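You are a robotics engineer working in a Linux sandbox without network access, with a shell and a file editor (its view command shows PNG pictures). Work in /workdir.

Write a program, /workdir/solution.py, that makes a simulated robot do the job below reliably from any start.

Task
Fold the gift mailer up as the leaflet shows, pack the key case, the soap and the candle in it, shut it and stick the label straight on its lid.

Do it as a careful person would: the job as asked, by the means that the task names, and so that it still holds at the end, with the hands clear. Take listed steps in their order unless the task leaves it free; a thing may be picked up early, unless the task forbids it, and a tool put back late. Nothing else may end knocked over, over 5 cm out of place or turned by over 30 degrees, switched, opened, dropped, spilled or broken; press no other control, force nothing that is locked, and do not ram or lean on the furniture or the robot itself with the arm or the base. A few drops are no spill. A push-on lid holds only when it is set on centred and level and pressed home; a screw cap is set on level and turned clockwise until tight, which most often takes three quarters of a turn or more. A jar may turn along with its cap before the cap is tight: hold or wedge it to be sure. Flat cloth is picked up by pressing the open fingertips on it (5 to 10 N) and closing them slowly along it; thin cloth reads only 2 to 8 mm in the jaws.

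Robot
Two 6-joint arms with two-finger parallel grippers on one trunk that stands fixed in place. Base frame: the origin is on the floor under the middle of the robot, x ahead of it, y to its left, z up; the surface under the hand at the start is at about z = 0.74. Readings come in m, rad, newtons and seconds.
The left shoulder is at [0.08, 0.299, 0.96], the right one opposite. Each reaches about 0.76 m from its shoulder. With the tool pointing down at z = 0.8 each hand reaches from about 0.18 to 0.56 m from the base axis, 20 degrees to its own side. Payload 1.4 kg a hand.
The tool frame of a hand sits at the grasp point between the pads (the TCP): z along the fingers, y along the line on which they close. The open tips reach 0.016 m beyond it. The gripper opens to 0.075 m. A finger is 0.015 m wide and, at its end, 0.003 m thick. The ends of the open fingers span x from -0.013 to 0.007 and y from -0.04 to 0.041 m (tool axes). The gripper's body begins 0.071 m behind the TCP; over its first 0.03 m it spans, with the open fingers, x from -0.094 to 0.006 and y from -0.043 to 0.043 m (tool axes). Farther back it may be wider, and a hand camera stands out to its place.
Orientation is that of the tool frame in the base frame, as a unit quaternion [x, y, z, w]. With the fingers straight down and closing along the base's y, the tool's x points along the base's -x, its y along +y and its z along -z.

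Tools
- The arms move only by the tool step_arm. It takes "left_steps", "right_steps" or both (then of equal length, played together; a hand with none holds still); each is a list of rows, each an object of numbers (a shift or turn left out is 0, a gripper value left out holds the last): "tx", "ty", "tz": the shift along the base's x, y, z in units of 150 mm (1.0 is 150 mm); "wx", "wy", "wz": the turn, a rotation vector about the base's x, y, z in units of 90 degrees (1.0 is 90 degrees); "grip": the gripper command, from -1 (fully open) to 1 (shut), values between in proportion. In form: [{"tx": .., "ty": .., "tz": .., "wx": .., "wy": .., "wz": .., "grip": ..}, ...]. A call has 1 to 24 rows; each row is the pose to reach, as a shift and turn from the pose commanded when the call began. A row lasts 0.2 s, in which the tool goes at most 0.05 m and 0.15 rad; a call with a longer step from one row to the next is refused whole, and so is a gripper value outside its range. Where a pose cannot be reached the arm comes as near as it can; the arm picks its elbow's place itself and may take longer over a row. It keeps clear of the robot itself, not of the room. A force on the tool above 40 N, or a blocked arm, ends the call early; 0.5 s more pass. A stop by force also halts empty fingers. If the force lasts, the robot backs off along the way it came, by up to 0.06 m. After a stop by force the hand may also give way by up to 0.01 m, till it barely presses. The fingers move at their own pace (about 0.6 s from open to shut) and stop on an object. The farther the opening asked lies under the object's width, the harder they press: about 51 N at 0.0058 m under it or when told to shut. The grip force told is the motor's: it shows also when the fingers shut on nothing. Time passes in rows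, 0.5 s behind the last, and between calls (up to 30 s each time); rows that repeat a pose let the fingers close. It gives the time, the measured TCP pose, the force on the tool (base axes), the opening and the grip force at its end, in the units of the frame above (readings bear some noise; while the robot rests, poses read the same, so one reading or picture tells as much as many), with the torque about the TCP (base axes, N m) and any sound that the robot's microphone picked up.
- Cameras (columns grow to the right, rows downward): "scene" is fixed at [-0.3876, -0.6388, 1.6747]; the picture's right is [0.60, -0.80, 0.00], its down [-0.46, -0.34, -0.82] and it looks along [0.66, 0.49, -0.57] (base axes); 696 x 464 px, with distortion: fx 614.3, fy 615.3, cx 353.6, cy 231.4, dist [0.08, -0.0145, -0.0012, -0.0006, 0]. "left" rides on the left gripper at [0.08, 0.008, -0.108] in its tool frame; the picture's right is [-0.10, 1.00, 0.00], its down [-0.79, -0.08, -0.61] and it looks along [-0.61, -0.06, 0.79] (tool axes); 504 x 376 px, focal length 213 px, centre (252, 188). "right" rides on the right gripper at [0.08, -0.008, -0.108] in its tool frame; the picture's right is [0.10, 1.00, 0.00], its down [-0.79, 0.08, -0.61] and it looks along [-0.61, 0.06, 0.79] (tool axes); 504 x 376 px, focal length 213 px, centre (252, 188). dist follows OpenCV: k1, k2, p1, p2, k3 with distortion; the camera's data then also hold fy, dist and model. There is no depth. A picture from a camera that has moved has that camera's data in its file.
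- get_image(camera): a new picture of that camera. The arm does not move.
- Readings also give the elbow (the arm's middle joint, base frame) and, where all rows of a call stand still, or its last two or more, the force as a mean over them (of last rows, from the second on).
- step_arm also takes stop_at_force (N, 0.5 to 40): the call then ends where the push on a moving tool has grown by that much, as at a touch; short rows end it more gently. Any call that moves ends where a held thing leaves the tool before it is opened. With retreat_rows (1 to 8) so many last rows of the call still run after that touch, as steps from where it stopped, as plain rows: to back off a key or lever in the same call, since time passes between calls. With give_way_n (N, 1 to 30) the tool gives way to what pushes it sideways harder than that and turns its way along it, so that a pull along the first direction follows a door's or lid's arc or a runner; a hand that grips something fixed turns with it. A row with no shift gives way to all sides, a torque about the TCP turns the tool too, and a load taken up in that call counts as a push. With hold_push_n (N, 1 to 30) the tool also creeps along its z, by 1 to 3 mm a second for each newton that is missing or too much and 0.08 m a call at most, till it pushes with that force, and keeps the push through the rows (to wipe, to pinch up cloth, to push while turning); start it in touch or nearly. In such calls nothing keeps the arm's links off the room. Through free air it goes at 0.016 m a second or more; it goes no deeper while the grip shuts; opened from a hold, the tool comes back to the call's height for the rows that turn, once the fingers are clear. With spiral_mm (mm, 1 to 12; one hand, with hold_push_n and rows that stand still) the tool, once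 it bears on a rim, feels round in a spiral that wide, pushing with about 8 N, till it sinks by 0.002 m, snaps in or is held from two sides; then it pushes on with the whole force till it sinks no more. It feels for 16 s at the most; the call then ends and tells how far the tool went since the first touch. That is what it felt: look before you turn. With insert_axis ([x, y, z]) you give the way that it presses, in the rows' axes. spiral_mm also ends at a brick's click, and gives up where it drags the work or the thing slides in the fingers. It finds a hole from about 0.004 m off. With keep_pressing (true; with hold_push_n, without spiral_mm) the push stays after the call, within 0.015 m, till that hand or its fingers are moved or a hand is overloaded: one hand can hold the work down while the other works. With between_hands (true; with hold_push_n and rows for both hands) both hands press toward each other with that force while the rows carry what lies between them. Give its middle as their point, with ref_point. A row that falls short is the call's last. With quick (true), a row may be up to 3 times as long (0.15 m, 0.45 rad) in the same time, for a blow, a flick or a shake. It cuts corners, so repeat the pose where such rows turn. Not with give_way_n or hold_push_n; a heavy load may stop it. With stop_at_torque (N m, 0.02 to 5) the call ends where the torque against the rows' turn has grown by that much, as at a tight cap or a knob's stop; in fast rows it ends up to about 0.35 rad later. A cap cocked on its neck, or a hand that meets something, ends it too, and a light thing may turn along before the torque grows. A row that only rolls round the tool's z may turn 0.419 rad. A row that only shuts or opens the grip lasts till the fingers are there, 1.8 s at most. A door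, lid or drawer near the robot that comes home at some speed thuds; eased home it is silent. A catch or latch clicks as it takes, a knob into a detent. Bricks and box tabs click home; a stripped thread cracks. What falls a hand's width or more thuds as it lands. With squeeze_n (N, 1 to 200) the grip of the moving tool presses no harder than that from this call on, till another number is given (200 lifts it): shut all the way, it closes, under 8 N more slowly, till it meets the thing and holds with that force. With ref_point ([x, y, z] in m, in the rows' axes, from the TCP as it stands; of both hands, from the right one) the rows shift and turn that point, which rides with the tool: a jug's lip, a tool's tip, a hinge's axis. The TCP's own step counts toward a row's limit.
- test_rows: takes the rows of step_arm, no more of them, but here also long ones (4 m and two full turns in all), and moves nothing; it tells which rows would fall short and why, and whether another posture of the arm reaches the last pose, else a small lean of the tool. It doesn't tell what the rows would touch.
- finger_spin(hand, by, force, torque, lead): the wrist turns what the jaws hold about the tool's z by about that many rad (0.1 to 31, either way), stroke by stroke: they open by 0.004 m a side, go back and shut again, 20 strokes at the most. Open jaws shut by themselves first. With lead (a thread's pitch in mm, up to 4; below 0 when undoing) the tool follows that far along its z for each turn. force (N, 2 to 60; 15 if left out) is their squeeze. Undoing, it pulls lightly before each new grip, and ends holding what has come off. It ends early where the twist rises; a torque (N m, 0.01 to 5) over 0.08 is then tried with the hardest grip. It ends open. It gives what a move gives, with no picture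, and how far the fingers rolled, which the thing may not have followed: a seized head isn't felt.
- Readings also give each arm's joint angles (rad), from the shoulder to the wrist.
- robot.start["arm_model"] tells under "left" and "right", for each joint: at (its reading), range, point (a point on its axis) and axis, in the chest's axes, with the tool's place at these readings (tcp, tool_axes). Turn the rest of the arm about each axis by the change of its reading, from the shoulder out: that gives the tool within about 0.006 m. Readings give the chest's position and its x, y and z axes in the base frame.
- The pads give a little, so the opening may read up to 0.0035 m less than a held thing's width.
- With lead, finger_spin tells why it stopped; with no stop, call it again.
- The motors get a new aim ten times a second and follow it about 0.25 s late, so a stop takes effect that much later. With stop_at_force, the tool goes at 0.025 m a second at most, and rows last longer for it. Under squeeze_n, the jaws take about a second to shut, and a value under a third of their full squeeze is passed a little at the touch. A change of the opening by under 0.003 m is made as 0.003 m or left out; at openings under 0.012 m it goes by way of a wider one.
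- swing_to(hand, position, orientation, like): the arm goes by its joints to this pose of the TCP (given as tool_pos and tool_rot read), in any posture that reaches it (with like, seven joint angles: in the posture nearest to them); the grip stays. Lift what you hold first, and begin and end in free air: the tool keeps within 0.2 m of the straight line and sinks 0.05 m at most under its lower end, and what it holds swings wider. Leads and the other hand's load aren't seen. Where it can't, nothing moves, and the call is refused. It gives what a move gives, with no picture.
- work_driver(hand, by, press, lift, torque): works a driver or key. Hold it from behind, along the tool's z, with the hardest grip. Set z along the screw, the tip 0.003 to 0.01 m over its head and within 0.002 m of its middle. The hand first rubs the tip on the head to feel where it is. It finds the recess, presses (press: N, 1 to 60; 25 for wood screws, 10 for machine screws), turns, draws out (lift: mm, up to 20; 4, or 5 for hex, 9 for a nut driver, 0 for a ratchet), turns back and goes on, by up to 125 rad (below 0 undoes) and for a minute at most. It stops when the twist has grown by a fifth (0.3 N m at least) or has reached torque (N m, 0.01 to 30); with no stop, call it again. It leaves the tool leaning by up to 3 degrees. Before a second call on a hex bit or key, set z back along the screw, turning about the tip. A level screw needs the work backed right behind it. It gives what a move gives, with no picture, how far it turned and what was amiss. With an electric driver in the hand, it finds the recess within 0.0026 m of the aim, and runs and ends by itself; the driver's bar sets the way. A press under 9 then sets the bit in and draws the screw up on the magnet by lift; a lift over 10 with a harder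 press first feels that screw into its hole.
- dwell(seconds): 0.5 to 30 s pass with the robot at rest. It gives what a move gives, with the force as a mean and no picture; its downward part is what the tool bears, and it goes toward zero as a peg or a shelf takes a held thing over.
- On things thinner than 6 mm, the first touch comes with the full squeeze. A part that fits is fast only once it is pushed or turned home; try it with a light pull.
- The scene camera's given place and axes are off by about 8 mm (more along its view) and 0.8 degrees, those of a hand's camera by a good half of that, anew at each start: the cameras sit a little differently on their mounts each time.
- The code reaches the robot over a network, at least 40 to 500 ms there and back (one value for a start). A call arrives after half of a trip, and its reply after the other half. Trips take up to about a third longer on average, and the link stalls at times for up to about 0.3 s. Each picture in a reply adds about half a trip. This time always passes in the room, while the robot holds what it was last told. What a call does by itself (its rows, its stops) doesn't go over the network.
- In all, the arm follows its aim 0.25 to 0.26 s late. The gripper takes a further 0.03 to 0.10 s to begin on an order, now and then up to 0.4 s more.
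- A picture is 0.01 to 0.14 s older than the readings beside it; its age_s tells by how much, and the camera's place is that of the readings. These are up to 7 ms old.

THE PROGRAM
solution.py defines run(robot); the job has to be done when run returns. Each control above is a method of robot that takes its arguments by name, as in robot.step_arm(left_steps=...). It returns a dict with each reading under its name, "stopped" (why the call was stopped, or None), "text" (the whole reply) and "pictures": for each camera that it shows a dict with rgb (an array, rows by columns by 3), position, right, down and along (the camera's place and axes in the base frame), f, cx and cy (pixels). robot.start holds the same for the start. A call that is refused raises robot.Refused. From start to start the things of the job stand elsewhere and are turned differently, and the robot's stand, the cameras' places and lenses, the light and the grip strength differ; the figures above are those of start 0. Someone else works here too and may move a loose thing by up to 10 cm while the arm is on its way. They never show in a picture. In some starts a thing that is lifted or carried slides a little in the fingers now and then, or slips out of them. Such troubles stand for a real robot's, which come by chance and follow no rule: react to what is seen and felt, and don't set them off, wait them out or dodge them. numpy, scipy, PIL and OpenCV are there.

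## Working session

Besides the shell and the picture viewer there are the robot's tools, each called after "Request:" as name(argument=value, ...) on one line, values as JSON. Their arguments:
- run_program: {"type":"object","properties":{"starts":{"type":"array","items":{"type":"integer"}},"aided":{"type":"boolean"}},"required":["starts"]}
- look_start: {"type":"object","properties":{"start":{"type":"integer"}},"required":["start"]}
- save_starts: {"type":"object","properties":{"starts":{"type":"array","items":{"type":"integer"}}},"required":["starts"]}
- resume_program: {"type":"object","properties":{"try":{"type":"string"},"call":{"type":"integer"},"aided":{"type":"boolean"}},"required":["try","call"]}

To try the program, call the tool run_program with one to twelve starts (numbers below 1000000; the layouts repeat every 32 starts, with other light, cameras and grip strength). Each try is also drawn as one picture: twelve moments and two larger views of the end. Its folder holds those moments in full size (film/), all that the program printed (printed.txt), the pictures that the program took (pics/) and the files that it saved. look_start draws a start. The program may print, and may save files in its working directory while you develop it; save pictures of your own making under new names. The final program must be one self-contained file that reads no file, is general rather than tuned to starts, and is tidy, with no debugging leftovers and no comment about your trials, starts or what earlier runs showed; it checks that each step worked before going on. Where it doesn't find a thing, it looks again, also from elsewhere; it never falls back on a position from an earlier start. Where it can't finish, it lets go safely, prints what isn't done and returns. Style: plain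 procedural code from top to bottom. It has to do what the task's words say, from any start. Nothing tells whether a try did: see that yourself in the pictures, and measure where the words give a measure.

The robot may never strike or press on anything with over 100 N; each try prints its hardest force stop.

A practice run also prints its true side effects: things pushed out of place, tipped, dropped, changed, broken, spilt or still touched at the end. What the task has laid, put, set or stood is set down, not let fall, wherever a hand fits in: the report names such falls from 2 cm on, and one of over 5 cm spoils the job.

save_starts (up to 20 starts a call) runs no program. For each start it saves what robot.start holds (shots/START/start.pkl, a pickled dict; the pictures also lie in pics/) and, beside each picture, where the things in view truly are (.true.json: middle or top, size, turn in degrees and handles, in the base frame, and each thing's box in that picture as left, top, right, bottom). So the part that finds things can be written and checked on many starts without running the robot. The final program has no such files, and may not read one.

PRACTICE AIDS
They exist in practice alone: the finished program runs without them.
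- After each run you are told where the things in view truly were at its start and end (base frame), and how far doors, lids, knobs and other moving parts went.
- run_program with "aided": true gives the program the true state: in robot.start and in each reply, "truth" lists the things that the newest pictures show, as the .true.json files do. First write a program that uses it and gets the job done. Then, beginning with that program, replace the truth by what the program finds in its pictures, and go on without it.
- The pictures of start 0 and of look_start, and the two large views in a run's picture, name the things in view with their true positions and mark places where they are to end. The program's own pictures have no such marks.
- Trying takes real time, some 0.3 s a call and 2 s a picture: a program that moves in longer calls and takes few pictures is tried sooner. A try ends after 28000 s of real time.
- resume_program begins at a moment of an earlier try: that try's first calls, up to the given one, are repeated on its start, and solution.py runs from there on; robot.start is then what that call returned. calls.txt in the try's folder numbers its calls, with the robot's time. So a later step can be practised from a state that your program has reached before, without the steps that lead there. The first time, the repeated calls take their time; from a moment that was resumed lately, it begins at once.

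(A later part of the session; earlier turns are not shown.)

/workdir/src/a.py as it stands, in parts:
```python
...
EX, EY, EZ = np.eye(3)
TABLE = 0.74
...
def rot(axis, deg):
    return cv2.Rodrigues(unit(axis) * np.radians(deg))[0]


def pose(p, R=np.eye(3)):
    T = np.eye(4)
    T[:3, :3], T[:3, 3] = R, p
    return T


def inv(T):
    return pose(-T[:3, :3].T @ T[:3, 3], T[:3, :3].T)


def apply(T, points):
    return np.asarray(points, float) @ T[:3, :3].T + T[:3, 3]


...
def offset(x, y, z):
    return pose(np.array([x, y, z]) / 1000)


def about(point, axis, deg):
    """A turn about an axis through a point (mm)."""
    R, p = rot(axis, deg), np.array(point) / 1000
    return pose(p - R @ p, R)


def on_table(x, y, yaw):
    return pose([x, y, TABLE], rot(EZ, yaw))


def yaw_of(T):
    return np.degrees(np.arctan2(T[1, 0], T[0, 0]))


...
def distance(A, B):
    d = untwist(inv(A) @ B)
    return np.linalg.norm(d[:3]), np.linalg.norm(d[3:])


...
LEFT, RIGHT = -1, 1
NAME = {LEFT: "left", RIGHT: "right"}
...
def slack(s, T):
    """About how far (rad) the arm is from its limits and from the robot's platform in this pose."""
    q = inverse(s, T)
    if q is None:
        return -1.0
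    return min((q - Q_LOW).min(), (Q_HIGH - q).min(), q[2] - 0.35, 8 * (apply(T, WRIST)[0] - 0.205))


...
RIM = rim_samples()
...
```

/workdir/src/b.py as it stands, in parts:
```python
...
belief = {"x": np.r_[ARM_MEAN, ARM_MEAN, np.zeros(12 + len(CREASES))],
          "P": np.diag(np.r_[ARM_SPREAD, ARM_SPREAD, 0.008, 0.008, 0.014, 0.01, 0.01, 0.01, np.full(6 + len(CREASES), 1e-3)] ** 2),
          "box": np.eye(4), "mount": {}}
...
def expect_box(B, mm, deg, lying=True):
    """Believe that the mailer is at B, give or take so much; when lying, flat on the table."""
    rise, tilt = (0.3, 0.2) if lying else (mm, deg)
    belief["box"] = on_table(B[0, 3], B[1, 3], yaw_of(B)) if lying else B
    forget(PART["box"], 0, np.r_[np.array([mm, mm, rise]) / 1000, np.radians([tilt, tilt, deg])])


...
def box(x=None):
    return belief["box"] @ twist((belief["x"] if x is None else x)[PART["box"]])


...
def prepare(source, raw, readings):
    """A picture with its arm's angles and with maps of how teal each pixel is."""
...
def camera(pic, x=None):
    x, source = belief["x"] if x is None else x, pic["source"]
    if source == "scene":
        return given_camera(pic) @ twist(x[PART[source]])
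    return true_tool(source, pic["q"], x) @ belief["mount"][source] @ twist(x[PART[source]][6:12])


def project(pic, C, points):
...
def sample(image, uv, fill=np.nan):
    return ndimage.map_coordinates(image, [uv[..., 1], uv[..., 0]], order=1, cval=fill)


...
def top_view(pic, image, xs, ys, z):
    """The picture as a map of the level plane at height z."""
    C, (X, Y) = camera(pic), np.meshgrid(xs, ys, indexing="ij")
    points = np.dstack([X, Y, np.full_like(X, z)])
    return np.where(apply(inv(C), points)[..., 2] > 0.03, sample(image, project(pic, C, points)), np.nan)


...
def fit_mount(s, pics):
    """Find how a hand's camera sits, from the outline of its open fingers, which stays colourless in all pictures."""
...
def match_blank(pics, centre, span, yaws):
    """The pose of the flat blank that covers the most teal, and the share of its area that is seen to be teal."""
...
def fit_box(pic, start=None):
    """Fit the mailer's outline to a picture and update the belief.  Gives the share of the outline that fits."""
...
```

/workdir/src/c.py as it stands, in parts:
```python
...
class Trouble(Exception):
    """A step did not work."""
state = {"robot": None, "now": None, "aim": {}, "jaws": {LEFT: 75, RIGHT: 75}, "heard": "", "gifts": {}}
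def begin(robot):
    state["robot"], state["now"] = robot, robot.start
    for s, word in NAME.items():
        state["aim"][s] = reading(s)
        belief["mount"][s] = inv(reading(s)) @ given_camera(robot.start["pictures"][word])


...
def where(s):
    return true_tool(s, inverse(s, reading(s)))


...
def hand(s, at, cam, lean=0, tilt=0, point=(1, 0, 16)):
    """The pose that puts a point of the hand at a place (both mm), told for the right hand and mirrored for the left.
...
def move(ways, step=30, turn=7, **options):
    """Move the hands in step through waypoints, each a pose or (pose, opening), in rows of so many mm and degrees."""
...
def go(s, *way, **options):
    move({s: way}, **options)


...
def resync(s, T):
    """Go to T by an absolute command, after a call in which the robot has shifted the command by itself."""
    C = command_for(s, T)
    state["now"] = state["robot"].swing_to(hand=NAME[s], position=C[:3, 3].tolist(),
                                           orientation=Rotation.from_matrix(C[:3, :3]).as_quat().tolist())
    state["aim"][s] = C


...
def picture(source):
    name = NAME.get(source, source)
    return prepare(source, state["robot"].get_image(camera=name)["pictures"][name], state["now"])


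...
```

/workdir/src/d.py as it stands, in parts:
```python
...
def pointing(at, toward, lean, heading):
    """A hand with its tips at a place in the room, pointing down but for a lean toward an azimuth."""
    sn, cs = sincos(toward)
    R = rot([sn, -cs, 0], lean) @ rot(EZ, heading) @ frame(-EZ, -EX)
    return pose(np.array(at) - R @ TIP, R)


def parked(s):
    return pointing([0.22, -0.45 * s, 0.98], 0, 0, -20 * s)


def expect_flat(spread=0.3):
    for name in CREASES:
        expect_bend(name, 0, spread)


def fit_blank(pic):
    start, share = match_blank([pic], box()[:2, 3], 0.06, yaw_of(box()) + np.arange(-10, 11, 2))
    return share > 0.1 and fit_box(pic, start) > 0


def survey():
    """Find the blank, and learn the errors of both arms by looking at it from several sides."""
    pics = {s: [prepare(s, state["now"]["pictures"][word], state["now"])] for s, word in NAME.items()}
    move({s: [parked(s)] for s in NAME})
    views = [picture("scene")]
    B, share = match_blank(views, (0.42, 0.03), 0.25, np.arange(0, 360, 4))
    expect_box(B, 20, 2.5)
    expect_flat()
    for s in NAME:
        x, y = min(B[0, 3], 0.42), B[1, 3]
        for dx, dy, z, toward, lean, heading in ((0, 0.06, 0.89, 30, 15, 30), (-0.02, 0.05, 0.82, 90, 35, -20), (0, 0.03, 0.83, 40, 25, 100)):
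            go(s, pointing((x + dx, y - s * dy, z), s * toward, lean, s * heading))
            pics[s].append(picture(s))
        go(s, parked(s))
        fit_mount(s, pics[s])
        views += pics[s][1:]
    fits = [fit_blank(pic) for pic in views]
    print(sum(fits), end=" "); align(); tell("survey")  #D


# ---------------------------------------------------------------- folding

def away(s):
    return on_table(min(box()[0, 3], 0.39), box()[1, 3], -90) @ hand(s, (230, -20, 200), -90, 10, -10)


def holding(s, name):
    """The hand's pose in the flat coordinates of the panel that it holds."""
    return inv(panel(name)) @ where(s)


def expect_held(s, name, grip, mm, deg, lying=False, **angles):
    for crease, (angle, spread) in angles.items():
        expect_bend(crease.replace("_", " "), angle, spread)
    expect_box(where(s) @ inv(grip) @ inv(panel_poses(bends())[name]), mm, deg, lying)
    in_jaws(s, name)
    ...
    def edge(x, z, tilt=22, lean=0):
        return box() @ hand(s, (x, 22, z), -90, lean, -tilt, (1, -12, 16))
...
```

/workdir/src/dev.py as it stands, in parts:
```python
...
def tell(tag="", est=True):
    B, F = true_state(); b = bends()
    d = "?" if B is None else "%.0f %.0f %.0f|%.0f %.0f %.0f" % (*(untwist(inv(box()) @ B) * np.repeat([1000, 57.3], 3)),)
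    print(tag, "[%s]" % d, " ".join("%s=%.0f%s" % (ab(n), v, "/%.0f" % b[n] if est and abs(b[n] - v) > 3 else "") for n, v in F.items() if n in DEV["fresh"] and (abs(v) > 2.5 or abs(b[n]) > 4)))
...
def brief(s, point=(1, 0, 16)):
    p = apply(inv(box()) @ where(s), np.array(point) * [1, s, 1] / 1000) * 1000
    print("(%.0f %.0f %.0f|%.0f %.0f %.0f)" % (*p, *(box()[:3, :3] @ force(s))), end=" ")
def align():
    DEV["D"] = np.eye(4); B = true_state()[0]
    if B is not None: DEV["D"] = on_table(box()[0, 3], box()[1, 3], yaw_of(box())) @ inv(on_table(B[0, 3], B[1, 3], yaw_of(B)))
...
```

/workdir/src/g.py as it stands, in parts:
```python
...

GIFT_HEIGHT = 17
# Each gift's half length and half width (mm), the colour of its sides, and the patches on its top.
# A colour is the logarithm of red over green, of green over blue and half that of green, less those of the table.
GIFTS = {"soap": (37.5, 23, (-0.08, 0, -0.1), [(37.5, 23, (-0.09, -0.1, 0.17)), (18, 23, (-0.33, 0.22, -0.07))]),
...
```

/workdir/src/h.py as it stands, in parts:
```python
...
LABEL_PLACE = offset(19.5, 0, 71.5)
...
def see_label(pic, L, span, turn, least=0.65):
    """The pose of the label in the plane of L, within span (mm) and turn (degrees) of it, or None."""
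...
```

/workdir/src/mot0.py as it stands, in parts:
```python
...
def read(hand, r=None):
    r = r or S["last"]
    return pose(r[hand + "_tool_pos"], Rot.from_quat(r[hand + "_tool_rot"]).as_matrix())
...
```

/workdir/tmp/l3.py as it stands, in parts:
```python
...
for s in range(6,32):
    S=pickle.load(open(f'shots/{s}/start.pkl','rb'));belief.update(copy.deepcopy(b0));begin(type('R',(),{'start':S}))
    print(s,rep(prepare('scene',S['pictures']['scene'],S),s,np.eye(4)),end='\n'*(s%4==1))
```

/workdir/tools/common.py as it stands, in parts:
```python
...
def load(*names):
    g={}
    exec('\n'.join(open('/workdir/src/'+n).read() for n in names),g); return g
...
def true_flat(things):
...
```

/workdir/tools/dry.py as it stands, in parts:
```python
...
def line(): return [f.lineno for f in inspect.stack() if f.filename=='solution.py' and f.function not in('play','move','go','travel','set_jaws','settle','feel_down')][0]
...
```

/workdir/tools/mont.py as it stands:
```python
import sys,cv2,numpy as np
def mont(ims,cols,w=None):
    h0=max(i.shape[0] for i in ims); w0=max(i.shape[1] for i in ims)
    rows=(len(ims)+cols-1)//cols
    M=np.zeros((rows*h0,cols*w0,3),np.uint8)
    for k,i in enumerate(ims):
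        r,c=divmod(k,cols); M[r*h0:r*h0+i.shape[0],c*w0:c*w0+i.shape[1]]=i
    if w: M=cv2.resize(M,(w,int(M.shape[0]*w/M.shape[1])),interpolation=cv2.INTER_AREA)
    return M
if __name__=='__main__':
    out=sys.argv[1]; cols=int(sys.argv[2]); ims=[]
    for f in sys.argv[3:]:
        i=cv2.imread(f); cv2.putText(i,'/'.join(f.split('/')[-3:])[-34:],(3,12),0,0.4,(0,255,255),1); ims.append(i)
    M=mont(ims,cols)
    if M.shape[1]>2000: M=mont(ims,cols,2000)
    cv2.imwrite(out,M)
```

View /workdir/tmp/m.png

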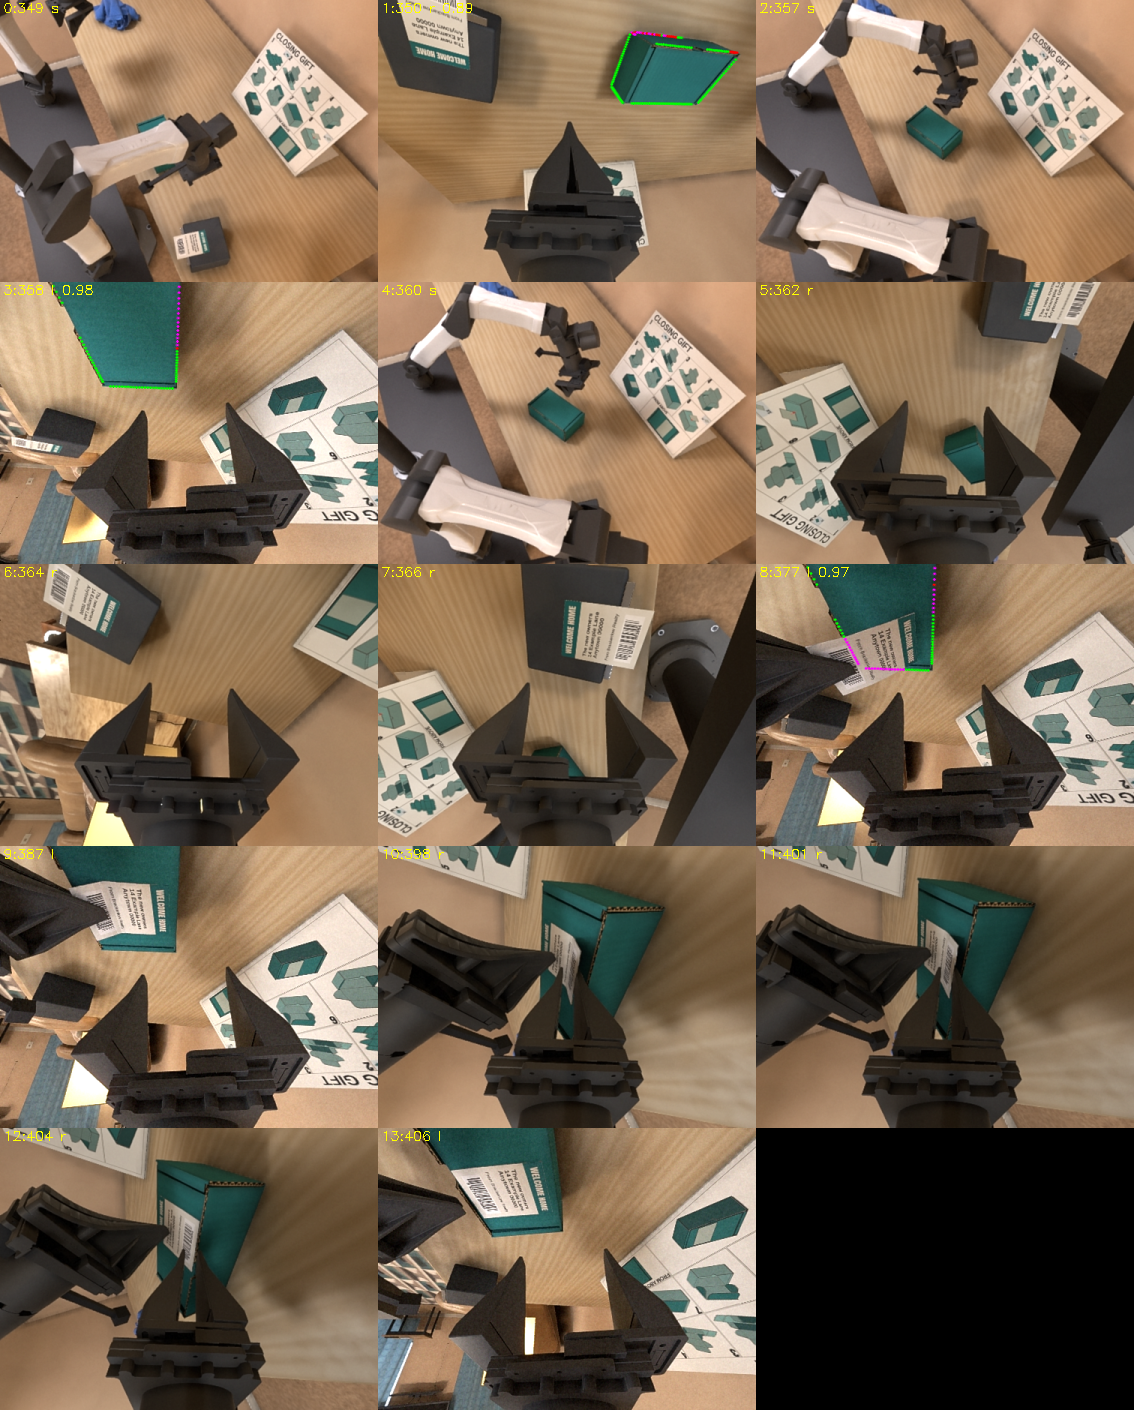

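```bash
cd /workdir
cat > tmp/l5.py <<'E'
import sys; sys.path.insert(0,'/workdir/tools')
from common import *
g=load('a.py','b.py','c.py','d.py','e.py','f.py','g.py','h.py');globals().update({k:v for k,v in g.items() if not k.startswith('__')})
ims=[]
L,M,n0=pickle.load(open(f'runs/058_start9/log.pkl','rb'));st,b,d=M['laid'][1];belief.update(b);print(box()[:3,3],yaw_of(box()))
for i,e in enumerate(L):
    if 'right_tool_pos' in e[1]: now=e[1]
    if n0+i+1 in (357,387,406,404):
        src={'left':LEFT,'right':RIGHT,'scene':'scene'}[e[2]]
        pic=prepare(src,e[1]['pictures'][e[2]],now);X,Y=np.meshgrid(np.arange(-110,110,.5),np.arange(70,-70,-.5))
        uv=project(pic,camera(pic),apply(box(),np.dstack([X,Y,0*X+71])/1000))
        im=(1.4*np.dstack([sample(pic['rgb'][...,c].astype(float),uv,0) for c in (2,1,0)])).clip(0,255).astype('u1').copy()
        U=lambda x,y:(int((x+110)*2),int((70-y)*2))
        cv2.rectangle(im,U(-10.5,45),U(49.5,-45),(0,0,255),1);cv2.rectangle(im,U(-89.6,53),U(89.6,-53),(0,255,0),1);ims.append(im)
        r=see_label(pic,box()@LABEL_PLACE,15,10);print(pic['score'],r is not None and (1000*(inv(box())@r)[:2,3],yaw_of(inv(box())@r)))
cv2.imwrite('tmp/m.png',mont(ims,2))
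E
python3 tmp/l5.py
```

```text
[0.43 0.02 0.74] -67.47867768721886
0.47336978 False
0.79176867 (array([22.88, -1.54]), np.float64(2.599999999999999))
0.8338733 (array([20.6 , -0.04]), np.float64(1.599999999999995))
0.9326229 (array([18.81, -1.79]), np.float64(-0.8000000000000052))
```

View /workdir/tmp/m.png

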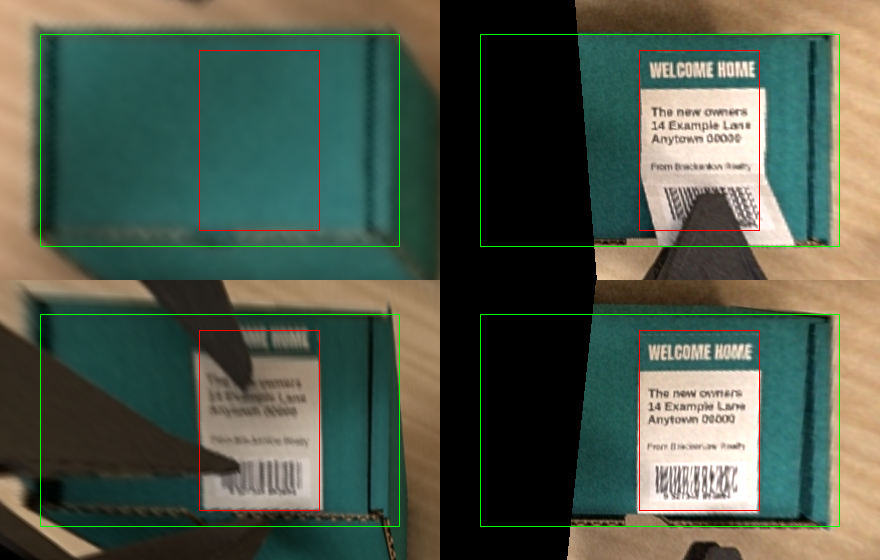

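```bash
cd /workdir; python3 - <<'E'
import pickle,glob,json,sys,numpy as np
sys.path.insert(0,'tools')
from common import *
TH=pickle.load(open('tmp/TH.pkl','rb'))
g=load('a.py')
for s in range(32):
    t=TH[s];lf=t.get('leaflet')
    B=true_flat(list(t.values()));P=g['apply'](B,np.c_[g['RIM'][:,:2],0*g['RIM'][:,0]])
    print(s,'B %.2f %.2f %4.0f'%(B[0,3],B[1,3],g['yaw_of'](B)),'x %.2f..%.2f y %.2f..%.2f'%(P[:,0].min(),P[:,0].max(),P[:,1].min(),P[:,1].max()),lf and (lf['centre'][:2],lf['size'],lf['yaw']), [k for k in t if k not in('leaflet','label','label feeder','soap','candle','key case') and not k.startswith('gift m')])
E
cat tools/layouts.py | head -30
```

```text
0 B 0.32 0.07  -92 x 0.20..0.61 y -0.17..0.30 None []
1 B 0.48 0.04  119 x 0.20..0.63 y -0.18..0.27 None []
2 B 0.47 -0.01 -172 x 0.23..0.70 y -0.29..0.12 None []
3 B 0.37 -0.02  -97 x 0.24..0.66 y -0.26..0.21 None []
4 B 0.38 0.09  -72 x 0.23..0.66 y -0.14..0.32 None []
5 B 0.41 -0.12  -89 x 0.29..0.70 y -0.35..0.12 None []
6 B 0.35 0.10 -125 x 0.19..0.62 y -0.12..0.31 None ['cream table lamp']
7 B 0.42 0.04  -83 x 0.30..0.71 y -0.20..0.27 None []
8 B 0.48 0.20   95 x 0.19..0.61 y -0.03..0.44 None []
9 B 0.35 0.01  -92 x 0.23..0.64 y -0.22..0.24 None []
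10 B 0.36 -0.03  -71 x 0.22..0.65 y -0.26..0.21 None []
11 B 0.46 0.03 -104 x 0.33..0.75 y -0.21..0.26 None []
12 B 0.52 0.06   56 x 0.25..0.68 y -0.15..0.28 None []
13 B 0.39 -0.00  -65 x 0.24..0.67 y -0.23..0.23 None []
14 B 0.40 -0.05 -108 x 0.26..0.69 y -0.28..0.19 None []
15 B 0.36 0.11 -122 x 0.20..0.63 y -0.11..0.33 None []
16 B 0.46 -0.10   30 x 0.24..0.68 y -0.25..0.18 None []
17 B 0.47 0.06 -139 x 0.27..0.70 y -0.19..0.25 None []
18 B 0.46 -0.09  -44 x 0.26..0.70 y -0.28..0.16 None []
19 B 0.36 0.07 -133 x 0.17..0.61 y -0.16..0.27 None []
20 B 0.40 -0.00 -112 x 0.25..0.68 y -0.23..0.23 None []
21 B 0.35 -0.01  -85 x 0.23..0.64 y -0.25..0.22 None []
22 B 0.42 -0.12  -84 x 0.30..0.71 y -0.35..0.12 None []
23 B 0.38 0.06 -115 x 0.23..0.66 y -0.17..0.28 None []
24 B 0.47 -0.06  -67 x 0.32..0.75 y -0.29..0.16 None []
25 B 0.39 0.06 -148 x 0.17..0.61 y -0.20..0.22 None ['cream table lamp']
26 B 0.46 -0.05  -14 x 0.22..0.69 y -0.19..0.24 None []
27 B 0.41 -0.04 -107 x 0.27..0.70 y -0.27..0.19 None []
28 B 0.44 0.14 -144 x 0.22..0.66 y -0.12..0.31 None []
29 B 0.50 -0.00   41 x 0.27..0.70 y -0.19..0.25 None []
30 B 0.32 0.02 -120 x 0.16..0.59 y -0.20..0.24 None []
31 B 0.45 0.07  -78 x 0.31..0.74 y -0.17..0.30 None []
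import sys; sys.path.insert(0,'/workdir/tools')
from common import *
g=load('kin.py','calib.py');ims=[]
def rect(t,c=None):
    a=np.radians(t['yaw']);R=np.array([[np.cos(a),-np.sin(a)],[np.sin(a),np.cos(a)]]);s=np.array(t['size'][:2])/2
    return np.array(t.get('centre'))[:2]+(np.array([(1,1),(-1,1),(-1,-1),(1,-1)])*s)@R.T
for s in range(32):
    th={}
    for f in glob.glob(f'/workdir/shots/{s}/pics/*.true.json'):
        for t in json.load(open(f))['things']: th[t['name']]=t
    M=true_flat(th.values());im=np.full((200,280,3),255,'u1');U=lambda p:np.round(np.c_[140-(p[:,1]-0.03)*250,200-p[:,0]*250]).astype(np.int32)
    cv2.fillPoly(im,[U(g['BLANK']@M[:2,:2].T+M[:2,3])],(170,170,60))
    for n,c in(('key case',(0,0,160)),('soap',(0,180,0)),('candle',(0,180,220)),('label',(90,90,90))):
        if n in th: cv2.fillPoly(im,[U(rect(th[n]))],c)
    for y in(.3,-.3): cv2.circle(im,tuple(map(int,U(np.array([[.06,y]]))[0])),int(.49*250),(200,200,200))
    cv2.line(im,(0,150),(280,150),(0,0,255));cv2.rectangle(im,(0,0),(279,199),(0,0,0))
    cv2.putText(im,f'{s}: {M[0,3]:.2f} {M[1,3]:.2f} {np.degrees(np.arctan2(M[1,0],M[0,0])):.0f}',(3,14),0,0.5,(0,0,0));ims.append(im)
cv2.imwrite('/workdir/tmp/m.png',mont(ims,6))
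```

```bash
cd /workdir; cat > tmp/t1.py <<'E'
import sys,copy; sys.path.insert(0,'/workdir/tools')
from common import *
g=load('a.py','b.py','c.py');globals().update({k:v for k,v in g.items() if not k.startswith('__')})
ims=[]
for s in range(32):
    S=pickle.load(open(f'shots/{s}/start.pkl','rb'));begin(type('R',(),{'start':S}))
    p=prepare('scene',S['pictures']['scene'],S);xs=np.arange(.95,.1,-.006);ys=np.arange(.8,-.6,-.006)
    im=np.dstack([top_view(p,p['rgb'][...,c].astype(float),xs,ys,.74) for c in (2,1,0)]);im=np.nan_to_num(im*1.4).clip(0,255).astype('u1').copy()
    for x in (.2,.7): cv2.line(im,(0,int((.95-x)/.006)),(233,int((.95-x)/.006)),(0,0,255))
    cv2.line(im,(int(.2/.006),0),(int(.2/.006),140),(0,255,255))
    cv2.putText(im,str(s),(3,12),0,.45,(0,255,255));ims.append(im)
cv2.imwrite('tmp/m.png',mont(ims,5))
E
python3 tmp/t1.py
```

```text
(no output)
```

View /workdir/tmp/m.png

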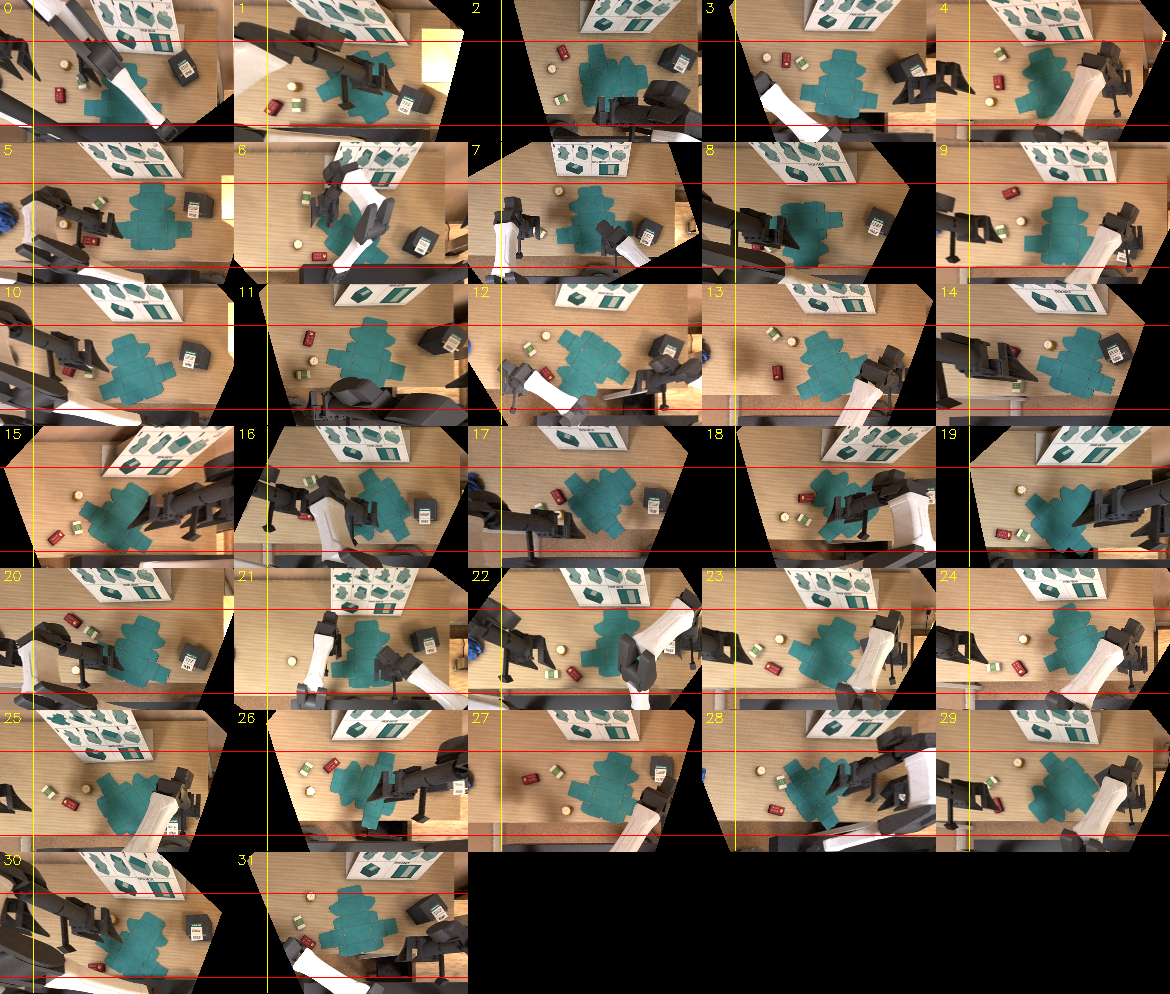

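```bash
cd /workdir
cat > tmp/r1.py <<'E'
import sys; sys.path.insert(0,'/workdir/tools')
from body import *
def scoop(B):
    e=lambda x,z,t=22,l=0:B@hand(LEFT,(x,22,z),-90,l,-t,(1,-12,16))
    a=min(slack(LEFT,T) for T in (e(240,60),e(239,0),e(221,0),e(221,20),e(216,32,45,10),e(203,38,56,20)))
    b=min(slack(RIGHT,B@hand(RIGHT,(0,18,z),-60,20,-15)) for z in (0,40))
    return a,b
for yaw in (-140,-125,-110,-95,-80,-65,-50,-35):
    print(yaw,end=' ')
    for x in (.32,.36,.40,.44,.48):
        print('%.2f:'%x+''.join({(1,1):'#',(1,0):'p',(0,1):'s',(0,0):'.'}[tuple(int(v>0.1) for v in scoop(on_table(x,y,yaw)))] for y in np.arange(-.12,.21,.03)),end=' ')
    print()
E
python3 tmp/r1.py
```

```text
-140 0.32:sssssssssss 0.36:sssssssssss 0.40:sssssssssss 0.44:ssssssssss. 0.48:sssssssss.. 
-125 0.32:ss####sssss 0.36:sssssssssss 0.40:sssssssssss 0.44:ssssssssss. 0.48:sssssssss.. 
-110 0.32:########### 0.36:#########ss 0.40:s######ssss 0.44:ssssssssss. 0.48:sssssssss.. 
-95 0.32:########### 0.36:########### 0.40:########### 0.44:#########pp 0.48:#######s... 
-80 0.32:########### 0.36:########### 0.40:##########p 0.44:########ppp 0.48:#######pppp 
-65 0.32:sssssssssss 0.36:ssssssssss. 0.40:#########pp 0.44:#######pppp 0.48:#####pppppp 
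-50 0.32:ssssssssss. 0.36:sssssssss.. 0.40:ssssssss... 0.44:ssssss..... 0.48:####ppppppp 
-35 0.32:sssssssss.. 0.36:ssssssss... 0.40:sssssss.... 0.44:sssss...... 0.48:ss......... 
```

```bash
cd /workdir; cat > tmp/t2.py <<'E'
import sys,copy; sys.path.insert(0,'/workdir/tools')
from common import *
g=load('a.py','b.py','c.py','d.py','g.py');globals().update({k:v for k,v in g.items() if not k.startswith('__')})
ims=[]
for run,mk in [(f'050_start{s}','survey') for s in range(6)]+[('056_start9','seen'),('056_start16','seen')]:
    L,M,n0=pickle.load(open(f'runs/{run}/log.pkl','rb'));st,b,d=M[mk][1];belief.update(b);pics=[]
    for i,e in enumerate(L[:19]):
        if 'left_joint angles' in e[1]: now=e[1]
        if e[0]=='get_image': pics.append(prepare({'left':LEFT,'right':RIGHT}.get(e[2],'scene'),e[1]['pictures'][e[2]],now))
    xs=np.arange(.92,.5,-.004);ys=np.arange(.25,-.35,-.004)
    for p in pics[:7]:
        r,gg,b=np.log(cv2.GaussianBlur(p['rgb'].astype('f4'),(0,0),1)+4).transpose(2,0,1)
        wood=(r-b>.25)&(r-gg>.05)&(r-gg<.4)
        white=(r-b<0.6*np.median((r-b)[wood]))&(r-b>-0.2)&(r>np.median(r[wood])-0.5)
        im=np.dstack([top_view(p,p['rgb'][...,c].astype(float),xs,ys,.74) for c in (2,1,0)]);im=np.nan_to_num(im*1.2).clip(0,255).astype('u1').copy()
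        im[top_view(p,white*1.,xs,ys,.74)>.5]=(255,0,255);ims.append(im)
cv2.imwrite('tmp/m.png',mont(ims,7))
E
python3 tmp/t2.py
```

```text
(no output)
```

View /workdir/tmp/m.png

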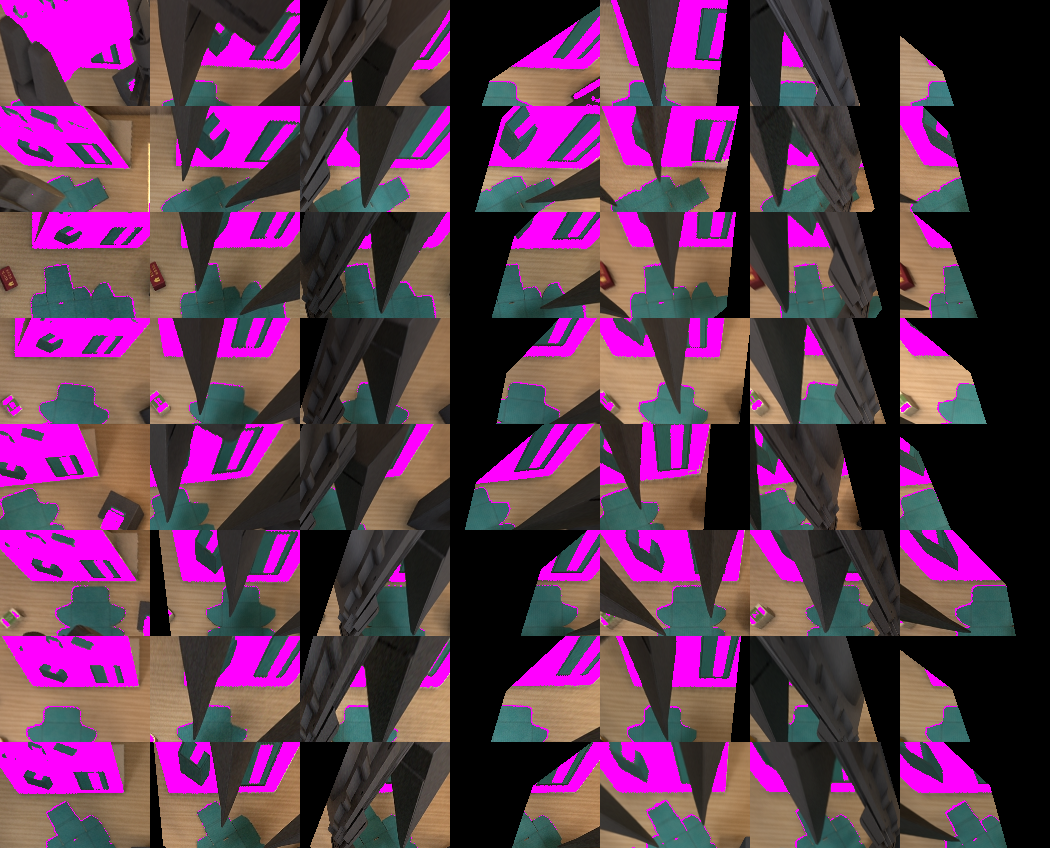

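```bash
cd /workdir; python3 - <<'E'
s=open('src/d.py').read()
a=s.index('def fit_blank(pic):');b=s.index('# ---------------------------------------------------------------- folding')
s=s[:a]+'''def fit_blank(pic):
    start, share = match_blank([pic], box()[:2, 3], 0.06, yaw_of(box()) + np.arange(-10, 11, 2))
    return share > 0.1 and fit_box(pic, start) > 0


def find_blank(*sources):
    """Look at the flat blank, wherever it may have got to.  True if it lies where it was believed to."""
    before, pics = box(), [picture(source) for source in sources]
    expect_box(match_blank(pics, before[:2, 3], 0.15, yaw_of(before) + np.arange(-120, 121, 3))[0], 5, 2)
    expect_flat()
    if not any([fit_box(pic) for pic in pics]):
        raise Trouble("the blank is not to be seen")
    tell("blank")  #D
    return (np.array(distance(before, box())) < (0.012, 0.06)).all()


def leaflet_foot(pics):
    """How far ahead the wood of the table gives way to the white of the leaflet."""
    xs, votes = np.arange(0.84, 0.55, -0.004), 0
    for pic in pics:
        r, g, b = np.log(cv2.GaussianBlur(pic["rgb"].astype(np.float32), (0, 0), 1) + 4).transpose(2, 0, 1)
        wood = (r - b > 0.25) & (r - g > 0.05) & (r - g < 0.4)
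        warmth, light = (r - b) / np.median((r - b)[wood]), (r > np.median(r[wood]) - 0.5) & (r - b > -0.2)
        votes += np.nansum(top_view(pic, light * np.where(warmth < 0.6, 1.0, -1.0), xs, np.arange(-0.15, 0.08, 0.005), TABLE), 1)
    return xs[np.cumsum(votes).argmax()]


def survey():
    """Find the blank and the leaflet, and learn the errors of both arms by looking at the blank from several sides."""
    pics = {s: [prepare(s, state["now"]["pictures"][word], state["now"])] for s, word in NAME.items()}
    move({s: [parked(s)] for s in NAME})
    views = [picture("scene")]
    for s in NAME:
        for x, y, z, toward, lean, heading in ((0.4, 0.06, 0.89, 30, 15, 30), (0.38, 0.05, 0.82, 90, 35, -20), (0.4, 0.03, 0.83, 40, 25, 100)):
            go(s, pointing((x, 0.02 - s * y, z), s * toward, lean, s * heading))
            pics[s].append(picture(s))
        go(s, parked(s))
        if not fit_mount(s, pics[s]):
            print(f"The {NAME[s]} camera's mount could not be checked.")
        views += pics[s][1:]
    expect_box(match_blank(views, (0.42, 0.03), 0.25, np.arange(0, 360, 4))[0], 20, 2.5)
    expect_flat()
    fits = [fit_blank(pic) for pic in views]
    if not any(fits[1:4]) or not any(fits[4:]):
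        raise Trouble("the blank is not to be seen")
    state["leaflet"], state["table edge"] = leaflet_foot(views[1:]), apply(box(), RIM[:, :3] * (1, 1, 0))[:, 0].min()
    print(sum(fits), "leaflet %.3f" % state["leaflet"], end=" "); align(); tell("survey")  #D


# ---------------------------------------------------------------- turning the blank on the table

# Here places on the table and on the blank are complex numbers, and a blank's pose is its middle and its heading.
# One fingertip pins the blank at a pivot, while another pushes it round by a place on its rim, which has an inward normal.
PIVOTS = np.array([-85j, 0, 80j, 160j, 240j] + [x * s + y * 1j for s in NAME for x, y in (
    (65, 0), (130, 0), (200, 0), (105, -80), (105, 85), (105, 175))]) / 1000
PUSHED, INWARD = np.array([((x * s + y * 1j) / 1000, nx * s + ny * 1j) for s in NAME for x, y, nx, ny in (
    (205, -47, 0, 1), (205, 47, 0, -1), (165, -49, 0, 1), (165, 49, 0, -1), (132, -85, -1, 0), (132, 85, -1, 0),
    (60, -120, 0, 1), (137, 180, -1, 0), (115, 201, -0.33, -0.94), (72, 245, -1, 0), (35, 283, 0, -1))]).T
CORNERS = RIM[RIM[:, 5] > 0][::6, :2] @ (1, 1j)


def spot(T):
    return T[0, 3] + 1j * T[1, 3]


def feeder_gap(places):
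    """How far places are from the label feeder."""
    F = state["label"] @ offset(0, 26, 0)
    local = (places - spot(F)) / (F[0, 0] + 1j * F[1, 0])
    return np.hypot(np.maximum(0, abs(local.real) - 0.06), np.maximum(0, abs(local.imag) - 0.071))


def free_room(middle, heading):
    """How far a blank in these poses stays from the leaflet, the feeder and the gifts, and its middle from the table's edge."""
    rim = middle[..., None] + heading[..., None] * CORNERS
    gaps = np.minimum(feeder_gap(rim), np.minimum(state["leaflet"] - rim.real, GIFT_SIDE - rim.imag)).min(-1)
    return np.minimum(gaps, (middle + 0.06j * heading).real - min(state["table edge"], 0.3) - 0.07)


def arm_line(s, tips):
    """Three places under a hand and its forearm, and whether its fingertips can work on the table there."""
    out = tips - (0.06 - 0.3j * s)
    fine = (abs(out) < 0.535) & (tips.real > max(0.25, state["table edge"] + 0.015)) & (feeder_gap(tips) > 0.07)
    return tips[..., None] + (out / abs(out))[..., None] * (0.05, -0.04, -0.14), fine & (tips.imag * s < 0.12)


def strokes(middle, heading):
    """Each push that is possible now, as pushing hand, pivot, place on the rim, normal, angle, and the pose that it gives."""
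    found, least = [], min(0.018, free_room(np.array(middle), np.array(heading)) - 0.001)
    for way in (1, -1):
        angles = way * np.radians(np.arange(0, 101, 5))
        turn, pivots = np.exp(1j * angles), (middle + heading * PIVOTS)[:, None]
        middles = pivots + turn * (middle - pivots)
        lever = PUSHED - PIVOTS[:, None]
        p, c = np.nonzero((1j * way * lever / INWARD).real > 0.75 * abs(lever))
        free = free_room(middles, heading * turn)[p] > least
        for s in NAME:
            pin, pin_fine = arm_line(-s, pivots[p])
            pusher, fine = arm_line(s, pivots[p] + turn * heading * (lever[p, c] - 0.01 * INWARD[c])[:, None])
            apart = abs(pusher[..., None] - pin[..., None, :]).min((-1, -2)) > 0.15
            i, k = np.nonzero(np.logical_and.accumulate(free & fine & pin_fine & apart, 1)[:, 2:])
            found.append([s + 0 * i, PIVOTS[p[i]], PUSHED[c[i]], INWARD[c[i]], angles[k + 2], middles[p[i], k + 2], heading * turn[k + 2]])
    return np.hstack(found).T


def off_goal(middle, heading, margin):
    """How far a blank is from the poses in which its left flap can be taken, in about the number of pushes that it needs."""
    return sum(np.maximum(0, miss + margin) for miss in (
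        (abs(np.degrees(np.angle(1j * heading))) - 15) / 70, (abs(middle.real - 0.365) - 0.06) / 0.15, (abs(middle.imag) - 0.125) / 0.15))


def next_stroke():
    """The first push of the shortest series that brings the blank to its goal."""
    poses, firsts = [(spot(box()), np.exp(1j * np.radians(yaw_of(box()))))], [None]
    for _ in range(9):
        options = [strokes(*start) for start in poses]
        firsts = np.vstack([own if first is None else np.tile(first, (len(own), 1)) for own, first in zip(options, firsts)])
        options = np.vstack(options)
        middles, headings = options[:, 5:].T
        if not len(options):
            break
        cost = off_goal(middles, headings, 0.1)
        if cost.min() == 0:
            return firsts[np.argmin(100 * cost + off_goal(middles, headings, 0.2) + 0.02 * abs(firsts[:, 4]))]
        cells = np.round([middles.real / 0.02, middles.imag / 0.03, np.angle(headings) / 0.15]).T
        kinds = np.unique(cells, axis=0, return_index=True)[1]
        best = kinds[np.argsort(cost[kinds])[:60]]
        poses, firsts = options[best, 5:], firsts[best]
    raise Trouble("there is no room to turn the blank")


def fingertip(s, place, z):
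    out = np.degrees(np.angle(place - (0.06 - 0.3j * s)))
    return pointing((place.real, place.imag, TABLE + z / 1000), out, 20, out)


def push_round(s, pivot, pushed, inward, angle):
    def place(on_blank):
        return spot(box() @ pose([on_blank.real, on_blank.imag, 0]))
    move({-s: [(fingertip(-s, place(pivot), 70), 0)], s: [(fingertip(s, place(pushed - 0.012 * inward), 70), 0)]})
    if not find_blank("scene", s, -s):
        return
    pivot, start, touch = place(pivot), place(pushed - 0.012 * inward), place(pushed)
    move({-s: [fingertip(-s, pivot, z) for z in (12, 0)], s: [fingertip(s, start, z) for z in (14, 2)]}, step=12)
    arc = pivot + (touch - pivot) * np.exp(1j * angle * np.linspace(0, 1, 2 + int(abs(angle) / 0.15)))
    go(s, *[fingertip(s, at, 2) for at in arc], step=4, hold_push_n=1)
    brief(s); brief(-s)  #D
    move({-s: [fingertip(-s, pivot, 50)], s: [fingertip(s, arc[-1], 50)]}, step=15)
    resync(s, fingertip(s, arc[-1], 55))
    expect_box(about(1000 * np.array([pivot.real, pivot.imag, 0]), EZ, np.degrees(angle)) @ box(), 10, 5)


def overlook():
    move({s: [fingertip(s, 0.43 - 0.2j * s, 200)] for s in NAME})


def turn_blank():
    """Bring the blank to lie in front of the robot, with its lid away from it."""
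    for _ in range(16):
        overlook()
        print("at %.3f %.3f %.0f" % (*box()[:2, 3], yaw_of(box())), end=" ")  #D
        find_blank("scene", LEFT, RIGHT)
        print("is %.3f %.3f %.0f" % (*box()[:2, 3], yaw_of(box())))  #D
        if off_goal(spot(box()), np.exp(1j * np.radians(yaw_of(box()))), 0) == 0:
            return
        s, pivot, pushed, inward, angle, *_ = next_stroke()
        print("stroke", int(s.real), np.round(1000 * pivot), np.round(1000 * pushed), round(np.degrees(angle.real)))  #D
        push_round(int(s.real), pivot, pushed, inward, angle.real)
    raise Trouble("the blank could not be turned")


'''+s[b:]
open('src/d.py','w').write(s)
s=open('src/g.py').read()
s=s.replace("GIFT_HEIGHT = 17\n","GIFT_HEIGHT = 17\nGIFT_SIDE = 0.39\n")
open('src/g.py','w').write(s)
E
cat > tmp/r2.py <<'E'
import sys,time; sys.path.insert(0,'/workdir/tools')
from common import *
g=load('a.py','b.py','c.py','d.py','e.py','f.py','g.py','h.py');globals().update({k:v for k,v in g.items() if not k.startswith('__')})
TH=pickle.load(open('tmp/TH.pkl','rb'))
FOOT=[.64,.68,.76,.73,.68,.735,.66,.73,.70,.72,.73,.80,.78,.78,.78,.645,.735,.80,.735,.71,.755,.66,.715,.70,.78,.645,.765,.76,.765,.765,.665,.785]
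for s in range(32):
    t=TH[s];B=true_flat(list(t.values()));expect_box(B,1,1);state['label']=pose(t['label']['centre'],rot(EZ,t['label']['yaw']));state['leaflet']=FOOT[s]
    state['table edge']=apply(box(), RIM[:, :3] * (1, 1, 0))[:, 0].min();o='%2d %.2f %.2f %4.0f:'%(s,*B[:2,3],yaw_of(B));t0=time.time()
    for k in range(12):
        if off_goal(spot(box()), np.exp(1j * np.radians(yaw_of(box()))), 0) == 0: break
        try: r=next_stroke()
        except Trouble as e: o+=' STUCK';break
        expect_box(on_table(r[5].real,r[5].imag,np.degrees(np.angle(r[6]))),1,1);o+=' %s%.0f'%('LR'[int(r[0].real>0)],np.degrees(r[4].real))
    print(o,'-> %.2f %.2f %.0f'%(*box()[:2,3],yaw_of(box())),'%.1fs'%(time.time()-t0))
E
python3 tmp/r2.py
```

```text
 0 0.32 0.07  -92: -> 0.32 0.07 -92 0.0s
 1 0.48 0.04  119: L50 R10 L90 -> 0.34 -0.01 -91 1.1s
 2 0.47 -0.01 -172: R20 L60 -> 0.36 -0.08 -92 0.3s
 3 0.37 -0.02  -97: -> 0.37 -0.02 -97 0.0s
 4 0.38 0.09  -72: R-20 -> 0.36 0.09 -92 0.0s
 5 0.41 -0.12  -89: -> 0.41 -0.12 -89 0.0s
 6 0.35 0.10 -125: R30 -> 0.35 0.10 -95 0.0s
 7 0.42 0.04  -83: -> 0.42 0.04 -83 0.0s
 8 0.48 0.20   95: L-50 R-30 L-20 R-85 -> 0.34 0.09 -90 1.5s
 9 0.35 0.01  -92: -> 0.35 0.01 -92 0.0s
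10 0.36 -0.03  -71: L-20 -> 0.37 -0.06 -91 0.0s
11 0.46 0.03 -104: L20 -> 0.39 0.03 -84 0.0s
12 0.52 0.06   56: R-40 L-30 R-75 -> 0.37 0.09 -89 0.9s
13 0.39 -0.00  -65: L-25 -> 0.39 -0.00 -90 0.0s
14 0.40 -0.05 -108: L20 -> 0.38 -0.04 -88 0.0s
15 0.36 0.11 -122: L10 L20 -> 0.33 0.09 -92 0.2s
16 0.46 -0.10   30: L-45 R-75 -> 0.34 0.06 -90 0.3s
17 0.47 0.06 -139: R20 L30 -> 0.39 0.08 -89 0.2s
18 0.46 -0.09  -44: L10 R-55 -> 0.38 0.05 -89 0.1s
19 0.36 0.07 -133: L40 -> 0.34 0.02 -93 0.0s
20 0.40 -0.00 -112: L20 -> 0.39 -0.03 -92 0.0s
21 0.35 -0.01  -85: -> 0.35 -0.01 -85 0.0s
22 0.42 -0.12  -84: -> 0.42 -0.12 -84 0.0s
23 0.38 0.06 -115: L25 -> 0.35 0.06 -90 0.0s
24 0.47 -0.06  -67: L30 R-20 R-35 -> 0.39 0.06 -92 0.5s
25 0.39 0.06 -148: L15 L20 R25 -> 0.34 0.08 -88 0.4s
26 0.46 -0.05  -14: R-75 -> 0.40 0.03 -89 0.0s
27 0.41 -0.04 -107: L15 -> 0.38 -0.04 -92 0.0s
28 0.44 0.14 -144: R-15 L70 -> 0.37 0.05 -89 0.1s
29 0.50 -0.00   41: L20 L-10 R-35 L-40 R-60 -> 0.38 0.10 -84 2.6s
30 0.32 0.02 -120: R10 L20 -> 0.34 0.01 -90 0.3s
31 0.45 0.07  -78: R-15 -> 0.40 0.06 -93 0.0s
```

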